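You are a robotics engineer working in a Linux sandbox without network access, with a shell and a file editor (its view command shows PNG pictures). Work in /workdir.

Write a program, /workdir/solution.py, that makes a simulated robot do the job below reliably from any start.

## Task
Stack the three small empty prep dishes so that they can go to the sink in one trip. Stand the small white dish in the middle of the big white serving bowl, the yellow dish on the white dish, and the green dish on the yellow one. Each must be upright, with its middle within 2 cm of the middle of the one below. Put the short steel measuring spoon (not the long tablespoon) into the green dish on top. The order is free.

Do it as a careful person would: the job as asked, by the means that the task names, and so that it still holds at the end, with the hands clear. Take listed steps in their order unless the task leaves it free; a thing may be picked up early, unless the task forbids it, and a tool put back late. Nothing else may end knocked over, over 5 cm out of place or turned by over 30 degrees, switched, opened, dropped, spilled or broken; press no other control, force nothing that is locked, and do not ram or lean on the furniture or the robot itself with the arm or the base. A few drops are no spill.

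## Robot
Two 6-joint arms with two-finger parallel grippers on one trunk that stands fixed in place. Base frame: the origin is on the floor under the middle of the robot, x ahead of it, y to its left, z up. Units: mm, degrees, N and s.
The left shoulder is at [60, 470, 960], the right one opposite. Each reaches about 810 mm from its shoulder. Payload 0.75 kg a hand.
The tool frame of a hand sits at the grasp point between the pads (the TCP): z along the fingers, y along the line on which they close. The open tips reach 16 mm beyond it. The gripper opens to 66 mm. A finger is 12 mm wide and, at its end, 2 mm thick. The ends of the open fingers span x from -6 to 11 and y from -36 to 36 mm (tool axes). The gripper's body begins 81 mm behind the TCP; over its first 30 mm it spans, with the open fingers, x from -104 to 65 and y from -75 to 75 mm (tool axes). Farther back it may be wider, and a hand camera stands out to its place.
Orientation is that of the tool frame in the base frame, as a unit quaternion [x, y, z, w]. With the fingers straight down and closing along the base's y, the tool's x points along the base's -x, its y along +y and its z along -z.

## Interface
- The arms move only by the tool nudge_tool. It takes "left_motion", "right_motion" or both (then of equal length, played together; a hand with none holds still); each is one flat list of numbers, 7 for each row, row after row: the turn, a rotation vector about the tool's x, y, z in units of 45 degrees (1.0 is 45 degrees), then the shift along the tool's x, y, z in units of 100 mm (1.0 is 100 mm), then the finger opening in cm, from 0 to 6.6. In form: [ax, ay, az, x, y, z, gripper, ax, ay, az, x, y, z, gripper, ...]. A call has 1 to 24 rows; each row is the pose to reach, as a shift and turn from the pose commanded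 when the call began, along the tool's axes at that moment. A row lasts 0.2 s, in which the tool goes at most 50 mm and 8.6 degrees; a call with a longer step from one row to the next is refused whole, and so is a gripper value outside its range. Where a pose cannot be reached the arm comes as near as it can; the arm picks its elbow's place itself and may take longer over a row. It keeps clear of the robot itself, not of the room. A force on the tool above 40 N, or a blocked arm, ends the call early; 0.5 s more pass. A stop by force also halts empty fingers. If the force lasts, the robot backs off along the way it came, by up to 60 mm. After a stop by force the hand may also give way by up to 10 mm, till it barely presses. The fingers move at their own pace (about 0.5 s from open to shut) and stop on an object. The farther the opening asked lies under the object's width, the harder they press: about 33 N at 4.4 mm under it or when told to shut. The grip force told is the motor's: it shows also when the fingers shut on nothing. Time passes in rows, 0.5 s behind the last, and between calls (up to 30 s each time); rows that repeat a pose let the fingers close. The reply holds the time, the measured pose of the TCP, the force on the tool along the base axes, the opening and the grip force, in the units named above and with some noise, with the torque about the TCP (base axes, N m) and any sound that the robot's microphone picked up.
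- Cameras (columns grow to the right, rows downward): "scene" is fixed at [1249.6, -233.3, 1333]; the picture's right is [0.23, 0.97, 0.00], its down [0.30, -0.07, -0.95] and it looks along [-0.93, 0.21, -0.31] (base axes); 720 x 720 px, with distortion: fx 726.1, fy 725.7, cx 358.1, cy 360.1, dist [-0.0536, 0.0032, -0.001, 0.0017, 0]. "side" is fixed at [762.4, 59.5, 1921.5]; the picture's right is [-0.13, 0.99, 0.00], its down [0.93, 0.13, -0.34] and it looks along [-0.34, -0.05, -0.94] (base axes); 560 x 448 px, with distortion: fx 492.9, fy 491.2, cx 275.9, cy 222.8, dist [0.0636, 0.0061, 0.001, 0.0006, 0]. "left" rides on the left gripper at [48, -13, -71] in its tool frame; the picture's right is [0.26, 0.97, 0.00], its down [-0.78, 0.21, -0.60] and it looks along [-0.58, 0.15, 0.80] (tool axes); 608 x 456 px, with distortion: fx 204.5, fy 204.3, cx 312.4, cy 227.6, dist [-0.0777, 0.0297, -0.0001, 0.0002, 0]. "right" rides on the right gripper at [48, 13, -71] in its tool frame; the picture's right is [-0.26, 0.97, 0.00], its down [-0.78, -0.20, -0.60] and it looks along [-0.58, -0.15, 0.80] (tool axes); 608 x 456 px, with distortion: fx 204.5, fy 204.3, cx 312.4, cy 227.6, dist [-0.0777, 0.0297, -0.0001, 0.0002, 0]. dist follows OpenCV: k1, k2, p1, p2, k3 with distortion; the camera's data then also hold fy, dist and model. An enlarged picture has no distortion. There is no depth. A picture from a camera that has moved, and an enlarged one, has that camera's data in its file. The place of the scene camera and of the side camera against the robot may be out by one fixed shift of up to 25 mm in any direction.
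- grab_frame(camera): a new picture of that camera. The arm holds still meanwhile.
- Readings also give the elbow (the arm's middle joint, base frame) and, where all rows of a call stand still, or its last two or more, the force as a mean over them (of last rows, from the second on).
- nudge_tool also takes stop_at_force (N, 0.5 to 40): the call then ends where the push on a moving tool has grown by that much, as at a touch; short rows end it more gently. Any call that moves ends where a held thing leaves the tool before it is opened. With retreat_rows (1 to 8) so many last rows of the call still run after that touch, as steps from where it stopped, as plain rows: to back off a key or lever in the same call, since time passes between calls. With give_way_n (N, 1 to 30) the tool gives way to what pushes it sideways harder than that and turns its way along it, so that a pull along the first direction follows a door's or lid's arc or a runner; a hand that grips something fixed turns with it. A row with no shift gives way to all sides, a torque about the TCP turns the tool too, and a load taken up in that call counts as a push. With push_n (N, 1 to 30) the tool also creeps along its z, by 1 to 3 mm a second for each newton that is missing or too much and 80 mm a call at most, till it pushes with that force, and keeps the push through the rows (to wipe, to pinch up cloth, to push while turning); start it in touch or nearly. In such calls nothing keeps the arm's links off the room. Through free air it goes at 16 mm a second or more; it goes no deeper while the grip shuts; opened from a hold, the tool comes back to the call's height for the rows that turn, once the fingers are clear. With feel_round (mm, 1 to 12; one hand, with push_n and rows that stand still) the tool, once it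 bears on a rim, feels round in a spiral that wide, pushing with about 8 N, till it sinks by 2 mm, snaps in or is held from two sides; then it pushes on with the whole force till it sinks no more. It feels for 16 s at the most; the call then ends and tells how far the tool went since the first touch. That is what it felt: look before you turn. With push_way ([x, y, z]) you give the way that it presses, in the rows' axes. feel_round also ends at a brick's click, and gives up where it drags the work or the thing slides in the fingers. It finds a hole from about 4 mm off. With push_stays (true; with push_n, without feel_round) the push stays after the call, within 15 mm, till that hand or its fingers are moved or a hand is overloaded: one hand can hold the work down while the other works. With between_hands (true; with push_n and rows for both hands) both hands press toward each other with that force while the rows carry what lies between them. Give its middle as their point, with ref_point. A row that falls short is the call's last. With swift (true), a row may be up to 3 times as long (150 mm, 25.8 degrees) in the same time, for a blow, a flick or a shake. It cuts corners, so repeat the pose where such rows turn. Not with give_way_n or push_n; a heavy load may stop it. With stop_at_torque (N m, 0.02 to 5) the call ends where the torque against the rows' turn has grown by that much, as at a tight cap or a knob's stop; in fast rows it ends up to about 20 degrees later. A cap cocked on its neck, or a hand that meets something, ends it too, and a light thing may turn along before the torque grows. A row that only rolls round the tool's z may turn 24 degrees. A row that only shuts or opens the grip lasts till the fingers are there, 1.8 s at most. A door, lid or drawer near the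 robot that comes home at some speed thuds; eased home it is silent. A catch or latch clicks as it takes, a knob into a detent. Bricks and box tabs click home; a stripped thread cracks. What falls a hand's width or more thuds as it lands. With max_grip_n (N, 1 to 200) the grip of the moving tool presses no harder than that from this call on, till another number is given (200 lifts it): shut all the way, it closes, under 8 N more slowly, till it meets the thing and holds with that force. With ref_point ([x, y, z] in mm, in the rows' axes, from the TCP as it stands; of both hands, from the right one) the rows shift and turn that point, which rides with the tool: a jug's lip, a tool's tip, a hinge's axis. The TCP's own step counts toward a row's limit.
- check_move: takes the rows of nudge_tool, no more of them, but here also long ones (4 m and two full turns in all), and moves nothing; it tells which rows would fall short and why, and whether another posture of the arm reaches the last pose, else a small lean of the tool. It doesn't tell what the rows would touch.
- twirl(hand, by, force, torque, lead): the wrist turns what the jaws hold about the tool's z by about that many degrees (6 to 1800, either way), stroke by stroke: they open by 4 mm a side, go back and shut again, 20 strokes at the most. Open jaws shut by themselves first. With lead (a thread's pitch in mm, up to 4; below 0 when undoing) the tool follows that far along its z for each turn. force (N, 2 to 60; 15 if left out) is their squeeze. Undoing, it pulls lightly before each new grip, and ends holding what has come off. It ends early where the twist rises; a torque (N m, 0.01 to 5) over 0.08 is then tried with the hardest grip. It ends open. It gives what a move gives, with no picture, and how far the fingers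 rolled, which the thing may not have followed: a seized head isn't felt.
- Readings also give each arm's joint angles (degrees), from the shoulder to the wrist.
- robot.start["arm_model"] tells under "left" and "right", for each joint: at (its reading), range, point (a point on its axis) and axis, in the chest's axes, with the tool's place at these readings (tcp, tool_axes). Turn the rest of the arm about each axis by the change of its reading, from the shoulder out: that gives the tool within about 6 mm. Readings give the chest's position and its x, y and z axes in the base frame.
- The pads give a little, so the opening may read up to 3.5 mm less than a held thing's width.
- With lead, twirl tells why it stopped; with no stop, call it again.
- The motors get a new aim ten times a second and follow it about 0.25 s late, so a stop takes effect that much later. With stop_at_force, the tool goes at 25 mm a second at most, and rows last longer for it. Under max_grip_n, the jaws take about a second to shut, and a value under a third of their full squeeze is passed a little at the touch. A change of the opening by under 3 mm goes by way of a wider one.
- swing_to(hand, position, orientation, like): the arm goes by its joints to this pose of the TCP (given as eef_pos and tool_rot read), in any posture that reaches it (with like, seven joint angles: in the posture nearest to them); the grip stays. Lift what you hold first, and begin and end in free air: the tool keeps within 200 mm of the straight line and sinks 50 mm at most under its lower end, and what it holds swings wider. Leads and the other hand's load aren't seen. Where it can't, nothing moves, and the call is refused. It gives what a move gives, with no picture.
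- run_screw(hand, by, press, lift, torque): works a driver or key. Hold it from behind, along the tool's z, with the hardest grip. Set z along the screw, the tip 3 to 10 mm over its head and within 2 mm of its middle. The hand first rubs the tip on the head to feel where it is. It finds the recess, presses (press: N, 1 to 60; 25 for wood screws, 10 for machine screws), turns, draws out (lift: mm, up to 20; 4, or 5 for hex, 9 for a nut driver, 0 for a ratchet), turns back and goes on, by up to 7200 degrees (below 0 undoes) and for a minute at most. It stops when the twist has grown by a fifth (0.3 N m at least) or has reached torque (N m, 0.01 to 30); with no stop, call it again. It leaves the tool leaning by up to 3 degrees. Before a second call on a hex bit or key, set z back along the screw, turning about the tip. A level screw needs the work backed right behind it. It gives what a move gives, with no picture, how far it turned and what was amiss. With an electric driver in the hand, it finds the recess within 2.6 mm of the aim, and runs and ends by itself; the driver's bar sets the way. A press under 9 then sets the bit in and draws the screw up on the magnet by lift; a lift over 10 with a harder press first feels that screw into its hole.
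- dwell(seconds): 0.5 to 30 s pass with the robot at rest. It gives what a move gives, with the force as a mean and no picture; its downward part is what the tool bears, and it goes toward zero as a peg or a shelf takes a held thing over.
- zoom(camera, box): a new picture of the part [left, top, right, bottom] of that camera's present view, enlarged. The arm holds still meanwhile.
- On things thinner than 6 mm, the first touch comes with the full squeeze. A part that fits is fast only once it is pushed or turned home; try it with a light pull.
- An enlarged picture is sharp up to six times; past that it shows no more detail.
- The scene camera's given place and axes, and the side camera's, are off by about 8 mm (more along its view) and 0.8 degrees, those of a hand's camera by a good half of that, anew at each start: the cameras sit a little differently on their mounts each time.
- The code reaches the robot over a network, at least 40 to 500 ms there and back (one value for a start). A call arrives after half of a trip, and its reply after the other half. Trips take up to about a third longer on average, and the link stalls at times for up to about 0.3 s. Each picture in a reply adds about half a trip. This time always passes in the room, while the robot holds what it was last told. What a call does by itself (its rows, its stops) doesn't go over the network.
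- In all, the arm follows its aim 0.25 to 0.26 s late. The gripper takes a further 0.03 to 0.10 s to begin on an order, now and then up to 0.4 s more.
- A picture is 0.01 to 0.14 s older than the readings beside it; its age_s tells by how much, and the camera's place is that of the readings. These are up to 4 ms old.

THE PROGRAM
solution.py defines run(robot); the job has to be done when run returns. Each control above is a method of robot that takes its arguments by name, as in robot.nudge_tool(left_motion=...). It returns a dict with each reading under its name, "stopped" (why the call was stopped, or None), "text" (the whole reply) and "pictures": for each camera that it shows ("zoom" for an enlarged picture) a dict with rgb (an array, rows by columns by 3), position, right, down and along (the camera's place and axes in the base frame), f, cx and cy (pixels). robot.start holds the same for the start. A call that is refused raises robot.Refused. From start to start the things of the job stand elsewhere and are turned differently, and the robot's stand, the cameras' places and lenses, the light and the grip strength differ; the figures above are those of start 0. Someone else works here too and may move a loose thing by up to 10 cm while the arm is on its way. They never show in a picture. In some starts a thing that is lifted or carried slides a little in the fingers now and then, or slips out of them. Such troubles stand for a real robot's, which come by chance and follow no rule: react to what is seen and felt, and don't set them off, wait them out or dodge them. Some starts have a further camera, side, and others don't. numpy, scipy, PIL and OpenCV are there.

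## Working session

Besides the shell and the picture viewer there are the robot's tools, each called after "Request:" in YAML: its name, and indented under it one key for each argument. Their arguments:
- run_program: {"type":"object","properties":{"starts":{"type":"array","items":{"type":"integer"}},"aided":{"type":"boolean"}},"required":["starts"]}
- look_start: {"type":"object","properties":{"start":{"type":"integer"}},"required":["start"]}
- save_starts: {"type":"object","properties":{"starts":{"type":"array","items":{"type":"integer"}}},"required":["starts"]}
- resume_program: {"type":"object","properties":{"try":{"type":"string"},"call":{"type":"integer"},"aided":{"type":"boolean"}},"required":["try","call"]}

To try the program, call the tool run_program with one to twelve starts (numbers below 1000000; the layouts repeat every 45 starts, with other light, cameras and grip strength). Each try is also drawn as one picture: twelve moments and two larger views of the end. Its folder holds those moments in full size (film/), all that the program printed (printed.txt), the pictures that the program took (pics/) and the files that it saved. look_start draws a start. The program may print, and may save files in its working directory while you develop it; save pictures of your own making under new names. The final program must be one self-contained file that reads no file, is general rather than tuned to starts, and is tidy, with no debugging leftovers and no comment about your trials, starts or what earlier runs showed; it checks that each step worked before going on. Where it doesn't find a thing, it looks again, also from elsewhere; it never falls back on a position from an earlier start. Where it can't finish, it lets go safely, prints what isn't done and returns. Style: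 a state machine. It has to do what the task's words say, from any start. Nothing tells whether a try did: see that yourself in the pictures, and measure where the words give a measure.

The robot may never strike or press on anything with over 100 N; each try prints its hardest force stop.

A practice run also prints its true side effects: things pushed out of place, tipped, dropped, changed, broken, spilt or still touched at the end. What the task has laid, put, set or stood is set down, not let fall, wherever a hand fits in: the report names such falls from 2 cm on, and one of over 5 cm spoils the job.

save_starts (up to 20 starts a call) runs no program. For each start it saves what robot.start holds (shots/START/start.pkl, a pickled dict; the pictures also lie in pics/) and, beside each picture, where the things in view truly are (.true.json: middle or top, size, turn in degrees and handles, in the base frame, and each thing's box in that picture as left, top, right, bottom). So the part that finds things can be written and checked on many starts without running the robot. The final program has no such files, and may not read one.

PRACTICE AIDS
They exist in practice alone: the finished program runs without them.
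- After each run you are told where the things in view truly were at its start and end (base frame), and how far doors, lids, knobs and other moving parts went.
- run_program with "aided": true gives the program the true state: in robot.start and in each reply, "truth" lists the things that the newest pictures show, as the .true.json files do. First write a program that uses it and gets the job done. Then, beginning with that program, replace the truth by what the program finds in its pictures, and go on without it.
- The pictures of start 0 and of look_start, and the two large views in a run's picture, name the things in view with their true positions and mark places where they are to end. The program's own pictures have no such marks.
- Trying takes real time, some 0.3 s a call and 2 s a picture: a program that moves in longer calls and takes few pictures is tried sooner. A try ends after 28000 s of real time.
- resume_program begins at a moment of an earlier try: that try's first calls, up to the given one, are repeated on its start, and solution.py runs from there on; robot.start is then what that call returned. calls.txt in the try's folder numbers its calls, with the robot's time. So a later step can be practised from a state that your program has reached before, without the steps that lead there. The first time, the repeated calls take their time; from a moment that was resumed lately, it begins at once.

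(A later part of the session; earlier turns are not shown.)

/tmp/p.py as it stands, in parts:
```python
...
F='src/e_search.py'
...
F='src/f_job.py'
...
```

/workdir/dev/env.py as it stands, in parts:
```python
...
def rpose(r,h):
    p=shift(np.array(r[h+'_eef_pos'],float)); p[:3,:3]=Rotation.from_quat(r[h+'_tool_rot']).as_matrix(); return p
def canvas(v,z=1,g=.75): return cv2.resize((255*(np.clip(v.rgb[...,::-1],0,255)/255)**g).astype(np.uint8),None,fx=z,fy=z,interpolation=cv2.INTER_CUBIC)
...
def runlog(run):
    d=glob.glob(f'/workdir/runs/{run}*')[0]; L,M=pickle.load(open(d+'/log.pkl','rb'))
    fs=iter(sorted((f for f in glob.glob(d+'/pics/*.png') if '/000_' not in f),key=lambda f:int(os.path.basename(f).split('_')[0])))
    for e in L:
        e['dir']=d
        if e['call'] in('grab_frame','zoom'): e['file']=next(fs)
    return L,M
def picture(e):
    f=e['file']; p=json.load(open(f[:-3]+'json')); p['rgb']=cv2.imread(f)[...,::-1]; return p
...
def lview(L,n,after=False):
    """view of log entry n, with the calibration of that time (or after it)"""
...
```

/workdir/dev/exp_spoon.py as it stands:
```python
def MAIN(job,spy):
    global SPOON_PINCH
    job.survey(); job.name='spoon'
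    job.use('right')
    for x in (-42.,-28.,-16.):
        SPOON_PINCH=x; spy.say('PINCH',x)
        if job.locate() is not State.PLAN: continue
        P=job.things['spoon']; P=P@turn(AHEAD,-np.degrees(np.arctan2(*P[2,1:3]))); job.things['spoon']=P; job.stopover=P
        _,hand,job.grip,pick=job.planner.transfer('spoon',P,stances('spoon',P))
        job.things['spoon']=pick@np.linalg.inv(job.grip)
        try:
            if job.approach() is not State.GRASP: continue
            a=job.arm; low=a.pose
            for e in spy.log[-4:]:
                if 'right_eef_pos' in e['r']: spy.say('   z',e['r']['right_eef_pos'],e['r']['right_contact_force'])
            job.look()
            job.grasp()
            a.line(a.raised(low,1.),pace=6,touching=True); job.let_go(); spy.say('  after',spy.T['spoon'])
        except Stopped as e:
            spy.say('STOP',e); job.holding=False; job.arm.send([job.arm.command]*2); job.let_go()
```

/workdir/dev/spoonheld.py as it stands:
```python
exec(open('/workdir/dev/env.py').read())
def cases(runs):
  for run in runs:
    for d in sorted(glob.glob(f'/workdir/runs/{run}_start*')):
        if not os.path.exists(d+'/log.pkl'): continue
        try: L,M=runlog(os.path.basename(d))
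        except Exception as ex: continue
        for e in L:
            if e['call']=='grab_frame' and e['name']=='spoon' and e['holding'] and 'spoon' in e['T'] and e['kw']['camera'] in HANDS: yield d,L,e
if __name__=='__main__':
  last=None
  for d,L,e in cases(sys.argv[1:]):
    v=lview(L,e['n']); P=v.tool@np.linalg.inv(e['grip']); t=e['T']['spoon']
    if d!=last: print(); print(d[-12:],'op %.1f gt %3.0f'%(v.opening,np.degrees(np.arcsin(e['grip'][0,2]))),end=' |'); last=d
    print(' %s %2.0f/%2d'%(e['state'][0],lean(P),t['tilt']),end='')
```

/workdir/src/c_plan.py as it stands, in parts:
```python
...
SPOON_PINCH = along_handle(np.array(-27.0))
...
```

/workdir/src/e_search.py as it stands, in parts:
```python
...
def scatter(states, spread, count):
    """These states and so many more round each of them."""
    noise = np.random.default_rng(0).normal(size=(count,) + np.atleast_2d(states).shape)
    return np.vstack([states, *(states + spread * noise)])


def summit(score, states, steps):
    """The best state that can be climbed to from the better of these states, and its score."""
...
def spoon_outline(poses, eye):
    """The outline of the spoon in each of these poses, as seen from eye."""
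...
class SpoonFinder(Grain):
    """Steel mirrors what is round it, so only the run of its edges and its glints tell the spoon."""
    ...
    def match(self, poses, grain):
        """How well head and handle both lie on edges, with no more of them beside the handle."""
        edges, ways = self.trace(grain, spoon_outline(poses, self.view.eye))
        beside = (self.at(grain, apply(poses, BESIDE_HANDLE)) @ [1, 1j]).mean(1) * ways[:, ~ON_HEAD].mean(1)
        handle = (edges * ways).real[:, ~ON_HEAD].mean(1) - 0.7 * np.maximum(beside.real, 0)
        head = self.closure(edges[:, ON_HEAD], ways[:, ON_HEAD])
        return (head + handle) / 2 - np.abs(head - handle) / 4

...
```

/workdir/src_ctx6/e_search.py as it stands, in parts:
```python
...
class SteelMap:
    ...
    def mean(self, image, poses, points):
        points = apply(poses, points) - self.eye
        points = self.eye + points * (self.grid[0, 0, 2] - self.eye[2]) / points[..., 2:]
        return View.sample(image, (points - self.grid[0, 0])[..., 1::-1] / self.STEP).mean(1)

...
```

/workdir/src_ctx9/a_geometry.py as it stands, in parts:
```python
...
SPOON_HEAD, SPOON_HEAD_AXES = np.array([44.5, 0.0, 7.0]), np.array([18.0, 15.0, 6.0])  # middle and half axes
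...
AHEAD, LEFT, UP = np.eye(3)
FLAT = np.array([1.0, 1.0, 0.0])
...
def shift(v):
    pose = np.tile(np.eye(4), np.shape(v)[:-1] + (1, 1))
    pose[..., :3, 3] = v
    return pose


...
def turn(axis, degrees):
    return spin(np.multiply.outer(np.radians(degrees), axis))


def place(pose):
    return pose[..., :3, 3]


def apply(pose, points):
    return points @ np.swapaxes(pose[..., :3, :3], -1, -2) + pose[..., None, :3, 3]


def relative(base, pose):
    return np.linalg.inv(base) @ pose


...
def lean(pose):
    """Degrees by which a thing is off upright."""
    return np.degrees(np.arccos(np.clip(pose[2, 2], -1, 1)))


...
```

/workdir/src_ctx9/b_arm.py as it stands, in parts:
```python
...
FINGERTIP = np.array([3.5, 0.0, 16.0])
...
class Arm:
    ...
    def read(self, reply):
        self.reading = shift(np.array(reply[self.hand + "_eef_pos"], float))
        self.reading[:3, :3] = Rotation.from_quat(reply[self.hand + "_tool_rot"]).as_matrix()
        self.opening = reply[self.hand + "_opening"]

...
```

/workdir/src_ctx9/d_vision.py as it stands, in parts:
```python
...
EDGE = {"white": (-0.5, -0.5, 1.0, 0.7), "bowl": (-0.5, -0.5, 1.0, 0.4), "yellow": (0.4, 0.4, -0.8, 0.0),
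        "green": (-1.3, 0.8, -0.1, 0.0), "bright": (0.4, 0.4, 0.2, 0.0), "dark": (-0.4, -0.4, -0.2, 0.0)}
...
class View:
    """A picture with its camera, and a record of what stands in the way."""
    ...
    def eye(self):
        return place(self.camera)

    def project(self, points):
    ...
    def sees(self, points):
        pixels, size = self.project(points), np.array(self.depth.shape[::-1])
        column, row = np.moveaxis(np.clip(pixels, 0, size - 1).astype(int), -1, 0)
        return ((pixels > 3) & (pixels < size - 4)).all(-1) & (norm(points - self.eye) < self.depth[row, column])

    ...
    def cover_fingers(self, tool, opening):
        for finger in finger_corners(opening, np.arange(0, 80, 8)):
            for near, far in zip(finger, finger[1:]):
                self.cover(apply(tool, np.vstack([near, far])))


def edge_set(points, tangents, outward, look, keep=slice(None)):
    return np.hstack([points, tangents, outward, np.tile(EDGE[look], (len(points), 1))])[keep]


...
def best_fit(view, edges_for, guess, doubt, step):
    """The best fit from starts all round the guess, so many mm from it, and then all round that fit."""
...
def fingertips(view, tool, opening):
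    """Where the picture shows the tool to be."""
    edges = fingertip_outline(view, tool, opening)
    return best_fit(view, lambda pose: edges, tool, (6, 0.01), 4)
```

```bash
cd /workdir && cat > dev/theld.py <<'E'
exec(open('/workdir/dev/spoonheld.py').read().replace("__name__=='__main__'","False"))
def held_poses(guess,tool,S):
    hinge=shift(apply(guess,SPOON_PINCH[None])[0])@shift(-place(tool))@tool
    return hinge@shift(S[:,1:4])@turn(LEFT,S[:,0])@np.linalg.inv(hinge)@guess
def est(v,guess,tool):
    f=SpoonFinder(v)
    def score(S): return f.match(held_poses(guess,tool,S),f.fine)-(S[:,0]/PR[0])**2-(S[:,1]/PR[1])**2-(S[:,2]/PR[2])**2-(S[:,3]/PR[3])**2
    st,q=summit(score,scatter(np.zeros(4),[12,3,1,2],3000),[2,1,.5,1])
    return held_poses(guess,tool,st[None])[0],st,q,f.match(guess[None],f.fine)[0]
PR=[150,30,12,20]
if __name__=='__main__':
  last=None; ims=[]; E=[]
  for d,L,e in cases(sys.argv[1:]):
    v=lview(L,e['n']); P=v.tool@np.linalg.inv(e['grip']); t=e['T']['spoon']
    if v.opening<4: continue
    Q,st,q,q0=est(v,P,v.tool)
    if d!=last: print(); print(d[-7:],'gt %3.0f'%(np.degrees(np.arcsin(e['grip'][0,2]))),end=' |'); last=d
    print(' %s %2.0f>%2.0f/%2d th%3.0f s%2.0f q%.2f|'%(e['state'][0],lean(P),lean(Q),t['tilt'],st[0],st[1],q),end='')
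    if e['state']!='GRASP': E.append((lean(P)-t['tilt'],lean(Q)-t['tilt']))
  E=np.array(E); print('\n',E.mean(0),E.std(0))
E
OMP_NUM_THREADS=1 python dev/theld.py 020 021 022 024 025 026 027
```

```text
tart181 gt   0 | G  0> 1/ 3 th  0 s 2 q0.25| C 50>47/49 th  3 s 1 q0.28| S 51>48/50 th  3 s 1 q0.26| S 51>59/51 th -8 s 1 q0.26|
tart182 gt -10 | G  1> 9/ 0 th-10 s-1 q0.23| C 51>59/56 th -8 s-1 q0.26| S 50>54/54 th -4 s-0 q0.30| S 51>55/55 th -4 s-0 q0.31|
tart184 gt   0 | G  1> 2/ 0 th  2 s-3 q0.25| C 57>55/56 th  3 s-4 q0.28| S 57>54/55 th  3 s-4 q0.31| S 57>55/56 th  2 s-4 q0.31|
tart185 gt   0 | G  0> 6/ 3 th -6 s 2 q0.18| C 38>38/40 th  0 s 1 q0.31| S 38>38/39 th  0 s 2 q0.32| S 38>37/39 th  0 s 1 q0.29|
tart186 gt   0 | G  1> 8/ 3 th -7 s 3 q0.19| C 50>54/51 th -4 s-4 q0.28| S 51>55/52 th -4 s-5 q0.25| S 50>51/52 th -1 s-6 q0.25|
tart188 gt   0 | G  0> 3/ 2 th  2 s 0 q0.35| C 41>37/40 th  5 s-0 q0.31| S 42>37/41 th  5 s-0 q0.31| S 42>39/41 th  3 s-1 q0.32|
tart189 gt   0 | G  0> 7/ 7 th  7 s 2 q0.21| C 60>52/61 th  8 s 0 q0.19| S 59>61/60 th -1 s-4 q0.26| S 59>55/60 th  5 s-3 q0.24|
tart190 gt   0 | G  1> 3/ 2 th  2 s 0 q0.28| C 53>52/53 th  1 s-1 q0.32| S 52>50/52 th  3 s-1 q0.27| S 53>52/53 th  1 s-1 q0.30|
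tart191 gt   0 | G  1> 9/ 7 th  9 s-2 q0.22| C 59>71/58 th-14 s 3 q0.24| S 59>52/56 th  8 s-3 q0.27| S 58>49/55 th 11 s-4 q0.23|
tart192 gt -10 | G  1> 0/ 1 th -1 s-1 q0.24| C 58>57/59 th  1 s-0 q0.31| S 56>54/57 th  2 s-1 q0.32| S 57>57/58 th -0 s-1 q0.32|
tart183 gt   0 | G  1> 6/ 9 th  5 s-0 q0.27| C 59>54/55 th  6 s-1 q0.27| S 57>49/58 th  8 s-2 q0.23| S 58>50/58 th  8 s-2 q0.25|
tart168 gt   0 | G  1> 6/ 1 th -6 s 3 q0.16| C 47>47/47 th  0 s-1 q0.26| S 47>46/47 th  1 s-1 q0.25| S 48>42/47 th  5 s-2 q0.24|
tart194 gt   0 | G  1> 2/ 1 th  2 s 1 q0.25| C 59>58/60 th  1 s 1 q0.29| S 58>57/59 th  1 s 1 q0.27| S 59>58/60 th  1 s 1 q0.27|
tart197 gt   0 | G  1> 1/ 1 th -1 s 2 q0.21| C 51>51/50 th -0 s 2 q0.30| S 50>49/50 th  1 s 1 q0.30| S 51>50/50 th  1 s 2 q0.30|
tart199 gt   0 | G  1> 4/ 7 th  5 s 1 q0.29| C 60>53/59 th  8 s 0 q0.28| S 60>52/59 th  8 s-0 q0.29| S 60>51/58 th  9 s 0 q0.26|
tart201 gt   0 | G  1> 1/ 5 th  1 s 1 q0.23| C 58>65/56 th -8 s-1 q0.23| S 59>71/58 th-13 s 0 q0.22| S 59>75/57 th-18 s 2 q0.22|
tart202 gt   0 | G  1>11/ 1 th-10 s 2 q0.22| C 58>61/58 th -3 s-2 q0.28| S 60>63/59 th -4 s-4 q0.26| S 60>62/59 th -2 s-0 q0.28|
tart203 gt  10 | G  1> 4/ 1 th  4 s 0 q0.23| C 81>83/84 th -3 s 1 q0.29| S 82>84/84 th -2 s 1 q0.30| S 82>84/84 th -2 s 1 q0.30|
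tart204 gt -10 | G  0> 1/ 0 th  0 s 0 q0.25| C 42>43/41 th -1 s-0 q0.27| S 42>42/41 th -0 s-0 q0.25| S 42>45/41 th -3 s 0 q0.27|
tart205 gt   0 | G  0> 4/ 0 th -4 s 1 q0.29| C 41>46/44 th -5 s 3 q0.26| S 42>47/44 th -5 s 3 q0.25| S 42>47/44 th -6 s 4 q0.22|
tart206 gt -20 | G  0> 0/ 1 th  0 s-1 q0.36| C 47>50/53 th -3 s-2 q0.30| S 49>52/54 th -3 s-3 q0.29| S 48>51/53 th -4 s-2 q0.29|
tart207 gt   0 | G  0> 1/ 2 th  0 s-1 q0.21| C 41>40/42 th  1 s-1 q0.21| S 48>50/48 th -2 s-2 q0.23| S 49>52/49 th -3 s-2 q0.23|
tart208 gt   0 | G  1> 3/ 1 th  4 s-1 q0.26| C 57>54/55 th  4 s-3 q0.30| S 59>55/58 th  4 s-3 q0.31| S 60>56/59 th  4 s-3 q0.32|
tart209 gt   0 | G  1> 2/ 2 th -1 s-1 q0.18| C 57>59/58 th -2 s-3 q0.35| S 60>60/60 th -0 s-2 q0.37| S 59>59/60 th  0 s-3 q0.35|
tart210 gt   0 | G  1> 7/ 3 th  8 s-0 q0.19| C 59>55/60 th  4 s-5 q0.26| S 60>60/61 th -0 s-4 q0.27| S 60>52/61 th  8 s-1 q0.24|
tart211 gt   0 | G  0> 7/ 2 th  7 s 1 q0.18| C 58>52/58 th  7 s-7 q0.26| S 60>55/60 th  6 s-4 q0.27| S 59>54/59 th  6 s-3 q0.25|
tart212 gt   0 | G  0> 4/ 9 th -3 s 2 q0.23| G  0> 2/ 1 th -2 s 1 q0.26| C 37>32/37 th  5 s-3 q0.26| S 38>38/37 th  0 s-1 q0.28| S 38>38/37 th  0 s 2 q0.25|
tart216 gt   0 | G  0> 9/ 7 th  9 s 1 q0.20| C 50>40/47 th 10 s-0 q0.23| S 52>53/49 th -1 s-3 q0.25| S 51>50/49 th  1 s-4 q0.24|
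tart220 gt   0 | G  1> 3/ 7 th -3 s 1 q0.23| C 58>63/53 th -5 s 1 q0.24| S 60>63/54 th -4 s-0 q0.25| S 59>65/53 th -7 s 1 q0.25|
tart214 gt   0 | G  0> 1/ 1 th -2 s 1 q0.24| C 47>49/48 th -3 s-2 q0.34| S 50>52/51 th -2 s-1 q0.27| S 51>53/52 th -2 s-1 q0.26|
tart221 gt   0 | G  1> 2/ 8 th  2 s 0 q0.24| C 47>42/48 th  4 s 1 q0.27| S 48>44/50 th  4 s 1 q0.29| S 48>42/49 th  6 s 1 q0.26|
tart223 gt   0 | G  1> 8/ 4 th  8 s-2 q0.22| C 50>41/48 th  9 s-3 q0.32| S 51>36/50 th 16 s 0 q0.29| S 51>44/50 th  7 s-2 q0.28|
tart224 gt -10 | G  0> 6/ 0 th  6 s 3 q0.22| C 47>43/48 th  4 s 1 q0.29| S 48>43/48 th  4 s 2 q0.30| S 47>43/47 th  4 s 2 q0.28|
 [-0.1 -0.9] [2.1 5. ]
```

```bash
cd /workdir && cat > /tmp/t.py <<'E'
exec(open('/workdir/dev/theld.py').read().replace("if __name__=='__main__':\n  last","if False:\n  last"))
L,M=runlog('025_start207'); e=[x for x in L if x['call']=='grab_frame' and x['kw']['camera']=='right'][0]
r=[x for x in L[:e['n']] if 'right_eef_pos' in x['r']][-1]['r']; mount=relative(rpose(r,'right'),View(picture(e)).camera)
d='/workdir/runs/030_start252/pics/'
def load(f): p=json.load(open(d+f+'.json')); p['rgb']=cv2.imread(d+f+'.png')[...,::-1]; return p
f0=sorted(glob.glob(d+'*right.png'))[1][len(d):-4]; v=View(load(f0)); T=v.camera@np.linalg.inv(mount); tips=fingertips(v,T,66.); m=relative(tips.pose,T); print(f0,tips.quality,place(m))
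ims=[]
for f in ('144','147','149','152'):
    p=load(f+'_right'); T=View(p).camera@np.linalg.inv(mount); v=View(p,T@m@np.linalg.inv(T)); v.cover_fingers(T,7.8)
    out=[]
    for gt in (0,):
        tool=turn(LEFT,gt)@turn(AHEAD,180); tip=(SPOON_PINCH+4*tool[:3,2])*FLAT+5*abs(tool[2,0])*UP; g=shift(tip)@tool@shift(-FINGERTIP)
        P=T@np.linalg.inv(g); Q,st,q,q0=est(v,P,T); F=SpoonFinder(v)
        prof=[F.match(held_poses(P,T,scatter(np.array([th,0,0,0.]),[1,3,1,2],600)),F.fine).max() for th in range(-30,16,5)]
        print(f,'tool tilt %.0f'%(180-lean(T)),'assumed %.0f est %.0f'%(lean(P),lean(Q)),st,'q %.2f'%q,np.round(np.array(prof)*100))
    im=canvas(v,2)
    for X,c in((P,(0,0,255)),(Q,(255,0,0))):
        for u in v.project(spoon_outline(X[None],v.eye)[0]): cv2.circle(im,tuple(np.round(u*2).astype(int)),2,c,-1)
    ims.append(im[:600,380:700])
cv2.imwrite('/workdir/dev/tmp.png',np.hstack(ims))
E
OMP_NUM_THREADS=1 python /tmp/t.py
```

```text
002_right 0.7110551661835133 [-3.3 -4.7  1.8]
144 tool tilt 2 assumed 2 est 11 [-12.8   2.1  -1.6  -0.3] q 0.25 [16. 17. 17. 24. 24. 22. 21. 17. 15. 13.]
147 tool tilt 40 assumed 40 est 47 [-8.   0.3 -0.9  0.2] q 0.28 [22. 17. 23. 27. 29. 28. 23. 18. 16. 12.]
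149 tool tilt 46 assumed 46 est 59 [-13.2   1.8  -1.6  -0.5] q 0.29 [20. 23. 25. 30. 31. 29. 25. 21. 17. 16.]
152 tool tilt 46 assumed 46 est 62 [-15.7  -0.3  -1.4  -2. ] q 0.26 [23. 28. 30. 30. 27. 26. 22. 20. 19. 20.]
```

View /workdir/dev/tmp.png

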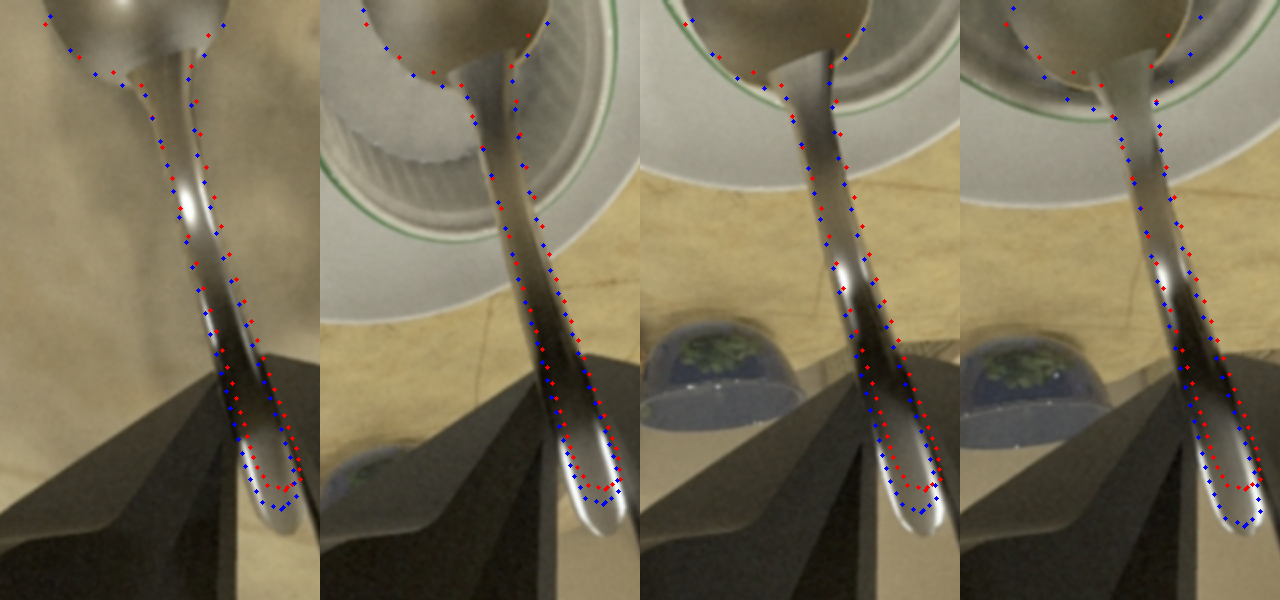

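```bash
cd /workdir && cat > dev/theld2.py <<'E'
exec(open('/workdir/dev/spoonheld.py').read().replace("__name__=='__main__'","False"))
EDGE['spoon']=(0,0,0,1.0)
def spoon_edges(eye):
    p=spoon_outline(np.eye(4)[None],eye)[0]
    t=np.roll(p,-1,0)-np.roll(p,1,0)
    return edge_set(p,t,np.cross(t,eye-p),'spoon')
def est(v,guess,tool,doubt=(4,8),cover=False):
    from copy import copy
    w=copy(v)
    if not cover: w.depth=np.full_like(v.depth,1e5)
    def edges_for(pose):
        e=spoon_edges(place(relative(pose,w.camera))); return e[w.sees(apply(pose,e[:,:3]))]
    hinge=tool@shift(FINGERTIP-8*UP); fits=[]
    for a in (0,-9,-18,9):
        fits.append(best_fit(w,edges_for,hinge@turn(LEFT,a)@np.linalg.inv(hinge)@guess,doubt,2.5))
        fits[-1].score-=(a/PEN)**2
    return max(fits,key=lambda s:s.score)
PEN=100
def pitch(P): return -np.degrees(np.arcsin(P[2,0]))
if __name__=='__main__':
  last=None; ims=[]; E=[]
  for d,L,e in cases(sys.argv[1:]):
    v=lview(L,e['n']); P=v.tool@np.linalg.inv(e['grip']); t=e['T']['spoon']
    if v.opening<4: continue
    s=est(v,P,v.tool); Q=s.pose
    if d!=last: print(); print(d[-3:],end=' |'); last=d
    h=apply(relative(P,Q),SPOON_HEAD[None])[0]-SPOON_HEAD
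    print(' %s %2.0f>%2.0f/%2d h%3.0f%3.0f%3.0f q%.2f|'%(e['state'][0],lean(P),lean(Q),t['tilt'],*h,s.quality),end='')
    if e['state']!='GRASP': E.append((lean(P)-t['tilt'],lean(Q)-t['tilt']))
    if e['state']=='CARRY':
        im=canvas(v,1)
        for X,c in((P,(0,0,255)),(Q,(255,0,0))):
            for u in v.project(spoon_outline(X[None],v.eye)[0]): cv2.circle(im,tuple(np.round(u).astype(int)),1,c,-1)
        ims.append(im[:300,200:360])
  E=np.array(E); print('\n',E.mean(0),E.std(0))
  cv2.imwrite('/workdir/dev/tmp.png',np.vstack([np.hstack(ims[i:i+8]) for i in range(0,24,8)]))
E
OMP_NUM_THREADS=1 python dev/theld2.py 020 021 022 024 025 026 027
```

```text
181 | G  0> 5/ 3 h  3  2 -2 q0.62| C 50>53/49 h  1  2 -2 q0.70| S 51>54/50 h  1  1 -1 q0.70| S 51>54/51 h  1  1 -1 q0.69|
182 | G  1> 3/ 0 h  0 -3 -1 q0.66| C 51>53/56 h -0 -3 -1 q0.69| S 50>47/54 h -0 -3 -1 q0.70| S 51>53/55 h -0 -3 -1 q0.67|
184 | G  1> 4/ 0 h -3 -1  5 q0.61| C 57>53/56 h -5 -1  7 q0.61| S 57>52/55 h -4 -1  7 q0.58| S 57>53/56 h -4 -1  5 q0.60|
185 | G  0> 5/ 3 h  1 -4  1 q0.53| C 38>40/40 h  1 -1  2 q0.58| S 38>39/39 h  2  0  0 q0.56| S 38>40/39 h -1  0 -1 q0.55|
186 | G  1> 3/ 3 h  1 -2 -2 q0.50| C 50>49/51 h -4 -3  1 q0.61| S 51>49/52 h -4 -2  1 q0.57| S 50>49/52 h -4 -2  1 q0.61|
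188 | G  0> 6/ 2 h  1  1  1 q0.67| C 41>41/40 h -1  1  2 q0.70| S 42>41/41 h -0  1  2 q0.72| S 42>41/41 h -0  1  2 q0.75|
189 | G  0> 9/ 7 h  3  3-11 q0.64| C 60>64/61 h  1  3 -2 q0.65| S 59>60/60 h -3  3  0 q0.62| S 59>71/60 h  2  5-12 q0.63|
190 | G  1>11/ 2 h -1  2-11 q0.61| C 53>52/53 h -1 -1  2 q0.62| S 52>49/52 h -1 -1  1 q0.64| S 53>49/53 h -1 -1  2 q0.65|
191 | G  1> 7/ 7 h -1  5 -1 q0.65| C 59>57/58 h -2  3  2 q0.73| S 59>58/56 h -2  3  2 q0.71| S 58>57/55 h -2  4  2 q0.70|
192 | G  1> 2/ 1 h  0 -1  0 q0.58| C 58>51/59 h  1 -3 10 q0.63| S 56>56/57 h -1  0  1 q0.66| S 57>57/58 h -1  0  1 q0.67|
183 | G  1> 8/ 9 h  1  2-10 q0.61| C 59>57/55 h -2  2  2 q0.63| S 57>46/58 h -2 -0 14 q0.66| S 58>47/58 h -1 -0 14 q0.66|
168 | G  1> 8/ 1 h -0 -1-10 q0.62| C 47>48/47 h -1 -0  1 q0.60| S 47>34/47 h -3 -2 12 q0.62| S 48>34/47 h -3 -2 14 q0.63|
194 | G  1> 5/ 1 h  1  2 -1 q0.64| C 59>59/60 h  1  1  2 q0.73| S 58>58/59 h  1  1  2 q0.75| S 59>61/60 h  1  1 -0 q0.71|
197 | G  1> 6/ 1 h  1 -3  7 q0.60| C 51>49/50 h  2 -0  1 q0.67| S 50>55/50 h  1  3 -9 q0.65| S 51>52/50 h -2  1 -6 q0.68|
199 | G  1> 7/ 7 h  0  2 -8 q0.57| C 60>56/59 h -0  1  8 q0.64| S 60>54/59 h  1  3  5 q0.62| S 60>58/58 h  1  4  2 q0.61|
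201 | G  1> 4/ 5 h -3 -2  8 q0.61| C 58>54/56 h -2  0  9 q0.64| S 59>59/58 h -1  2 -1 q0.71| S 59>58/57 h -1  2  1 q0.65|
202 | G  1> 6/ 1 h  0 -2 -4 q0.62| C 58>60/58 h -2 -0  0 q0.63| S 60>62/59 h -2 -0 -1 q0.66| S 60>61/59 h  0  1 -2 q0.62|
203 | G  1> 9/ 1 h -1  1 12 q0.57| C 81>75/84 h  1 -0 -1 q0.57| S 82>86/84 h -0  2-11 q0.57| S 82>89/84 h  0  3-12 q0.53|
204 | G  0> 4/ 0 h  0 -1  1 q0.58| C 42>41/41 h -0 -2  1 q0.67| S 42>42/41 h -0 -2  0 q0.67| S 42>42/41 h  0 -2 -0 q0.67|
205 | G  0> 3/ 0 h  1  1 -3 q0.65| C 41>42/44 h  2 -3  2 q0.63| S 42>43/44 h  2 -3  2 q0.64| S 42>38/44 h -0 -4  8 q0.58|
206 | G  0> 3/ 1 h -0  1  1 q0.64| C 47>52/53 h -3  2 -4 q0.70| S 49>54/54 h -3  2 -4 q0.71| S 48>53/53 h -3  2 -3 q0.72|
207 | G  0> 8/ 2 h -0  2-12 q0.54| C 41>43/42 h -0  1 -0 q0.62| S 48>50/48 h -1  3 -2 q0.64| S 49>52/49 h  0  3 -3 q0.65|
208 | G  1> 4/ 1 h -0  0  6 q0.58| C 57>52/55 h -2  1  4 q0.63| S 59>57/58 h -3  1  4 q0.69| S 60>58/59 h -2  1  4 q0.72|
209 | G  1> 5/ 2 h -1 -2 -3 q0.58| C 57>58/58 h -3 -1  1 q0.68| S 60>59/60 h -2 -1  0 q0.66| S 59>59/60 h -2 -1  1 q0.64|
210 | G  1>13/ 3 h  0  4-12 q0.58| C 59>62/60 h  1  3 -1 q0.67| S 60>62/61 h  0  4  0 q0.69| S 60>62/61 h  0  4  0 q0.70|
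211 | G  0> 2/ 2 h  0  3  1 q0.56| C 58>60/58 h -3  2  2 q0.57| S 60>60/60 h -3  3 -0 q0.60| S 59>59/59 h -3  2  0 q0.61|
212 | G  0> 2/ 9 h  1  2 -0 q0.54| G  0> 4/ 1 h  2  1 -2 q0.63| C 37>35/37 h -0  3  4 q0.65| S 38>40/37 h  1  3 -3 q0.73| S 38>39/37 h -1  1 -2 q0.62|
216 | G  0> 4/ 7 h  2  3 -2 q0.63| C 50>50/47 h  0  4  0 q0.67| S 52>52/49 h  0  4  1 q0.64| S 51>52/49 h  0  4  0 q0.68|
220 | G  1>10/ 7 h  0  1  9 q0.59| C 58>48/53 h -0 -1 11 q0.55| S 60>50/54 h -1 -1 10 q0.53| S 59>53/53 h -0 -0  0 q0.56|
214 | G  0> 2/ 1 h  1 -1  1 q0.51| C 47>49/48 h -2 -2 -1 q0.66| S 50>52/51 h -1 -2 -1 q0.71| S 51>52/52 h -1 -2 -1 q0.67|
221 | G  1> 8/ 8 h  0 -1  2 q0.60| C 47>43/48 h  2  1  3 q0.63| S 48>44/50 h  2  1  3 q0.65| S 48>51/49 h  2  2 -0 q0.68|
223 | G  1> 3/ 4 h -2  4  4 q0.73| C 50>49/48 h -2  3  3 q0.73| S 51>50/50 h -2  3  4 q0.69| S 51>50/50 h -2  4  4 q0.67|
224 | G  0> 1/ 0 h  2  3  1 q0.59| C 47>46/48 h  2  1  6 q0.71| S 48>48/48 h  2  2  3 q0.65| S 47>48/47 h  1  2  2 q0.63|
 [-0.1 -0.7] [2.1 3.7]
```

View /workdir/dev/tmp.png

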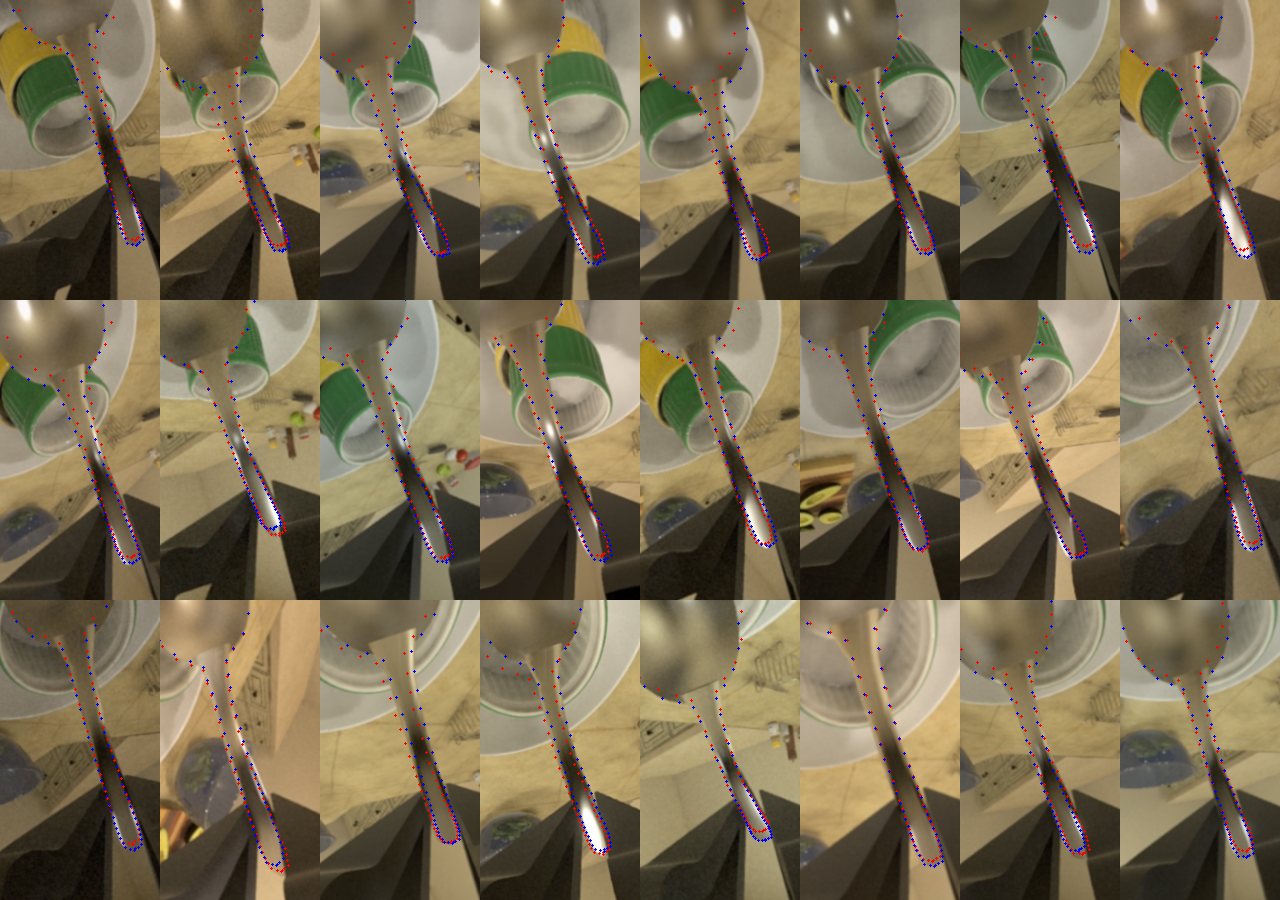

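View /workdir/runs/030_start251/film.png

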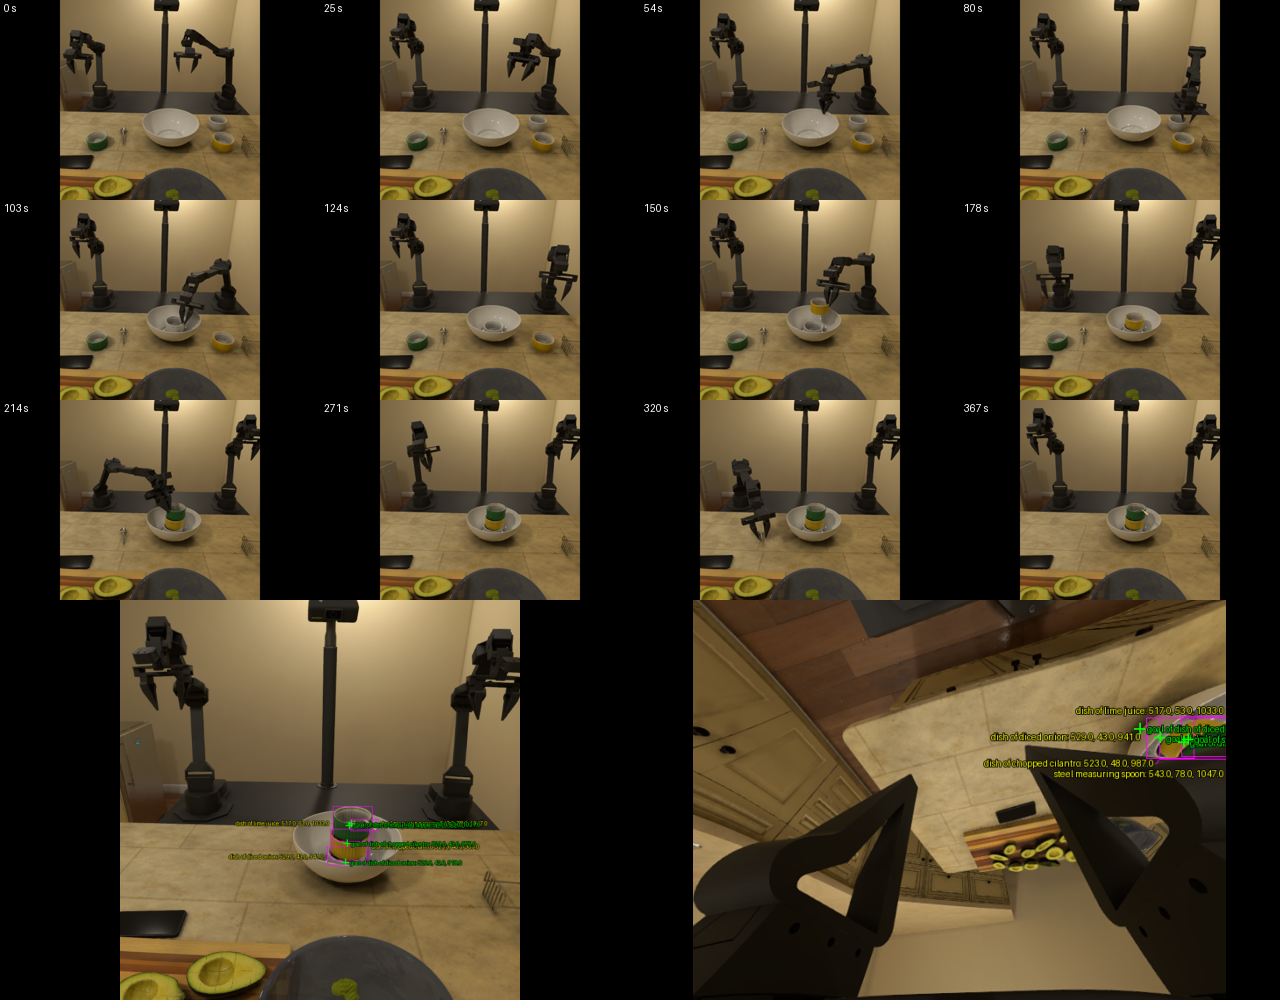

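```bash
cd /workdir && cmp solution.py dev/solution_030.py; for s in 251 260; do echo $s; tail -75 runs/030_start$s/calls.txt | awk '{printf "%s:%d%s ",$1,$2,substr($4,1,1)}'; echo; done; python - <<'E'
import glob
from PIL import Image, ImageDraw
M=Image.new('RGB',(1280,960))
k=0
for s,a,n in ((251,-19,12),(260,-10,8)):
    fs=sorted(glob.glob(f'runs/030_start{s}/pics/*.png'))
    for f in fs[a:][:n]:
        im=Image.open(f).convert('RGB'); im=im.resize((256,240 if 'zoom' in f else 192)); ImageDraw.Draw(im).text((4,4),str(s)+' '+f.split('/')[-1],fill=(255,0,0)); M.paste(im,(k%5*256,k//5*240)); k+=1
M.save('dev/tmp.png')
E
```

```text
251
112:217n 113:221n 114:221g 115:225n 116:225g 117:227z 118:231n 119:234n 120:234g 121:236n 122:236g 123:242n 124:243n 125:245n 126:247n 127:248n 128:249n 129:252n 130:252g 131:256n 132:261n 133:263n 134:263g 135:265n 136:271n 137:274n 138:274g 139:279n 140:281n 141:281g 142:283n 143:286n 144:288n 145:290n 146:292n 147:296n 148:301n 149:301g 150:302z 151:305n 152:305g 153:307z 154:310n 155:313n 156:313g 157:315n 158:315g 159:318n 160:319n 161:321n 162:322n 163:323n 164:325n 165:326n 166:328n 167:328g 168:329g 169:332n 170:338n 171:338g 172:340n 173:342n 174:342g 175:346n 176:346g 177:348n 178:350n 179:351n 180:353n 181:355n 182:356n 183:361n 184:361g 185:362z 186:367n 
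260
91:187n 92:189n 93:191n 94:195n 95:195g 96:201n 97:206n 98:208n 99:208g 100:213n 101:215n 102:215g 103:217n 104:217g 105:220n 106:220g 107:222n 108:224n 109:224g 110:227n 111:232n 112:233g 113:236n 114:237g 115:240n 116:240g 117:243n 118:244n 119:246n 120:249n 121:251n 122:257n 123:259n 124:265n 125:265g 126:271n 127:272n 128:277n 129:277g 130:279z 131:282n 132:288n 133:291n 134:294n 135:294g 136:296n 137:296g 138:299n 139:301n 140:302n 141:304n 142:306n 143:306g 144:309n 145:315n 146:319n 147:319g 148:323n 149:323g 150:328n 151:329g 152:331n 153:335n 154:337n 155:340n 156:343n 157:345n 158:351n 159:352n 160:357n 161:358n 162:359g 163:360z 164:366n 165:366n 
```

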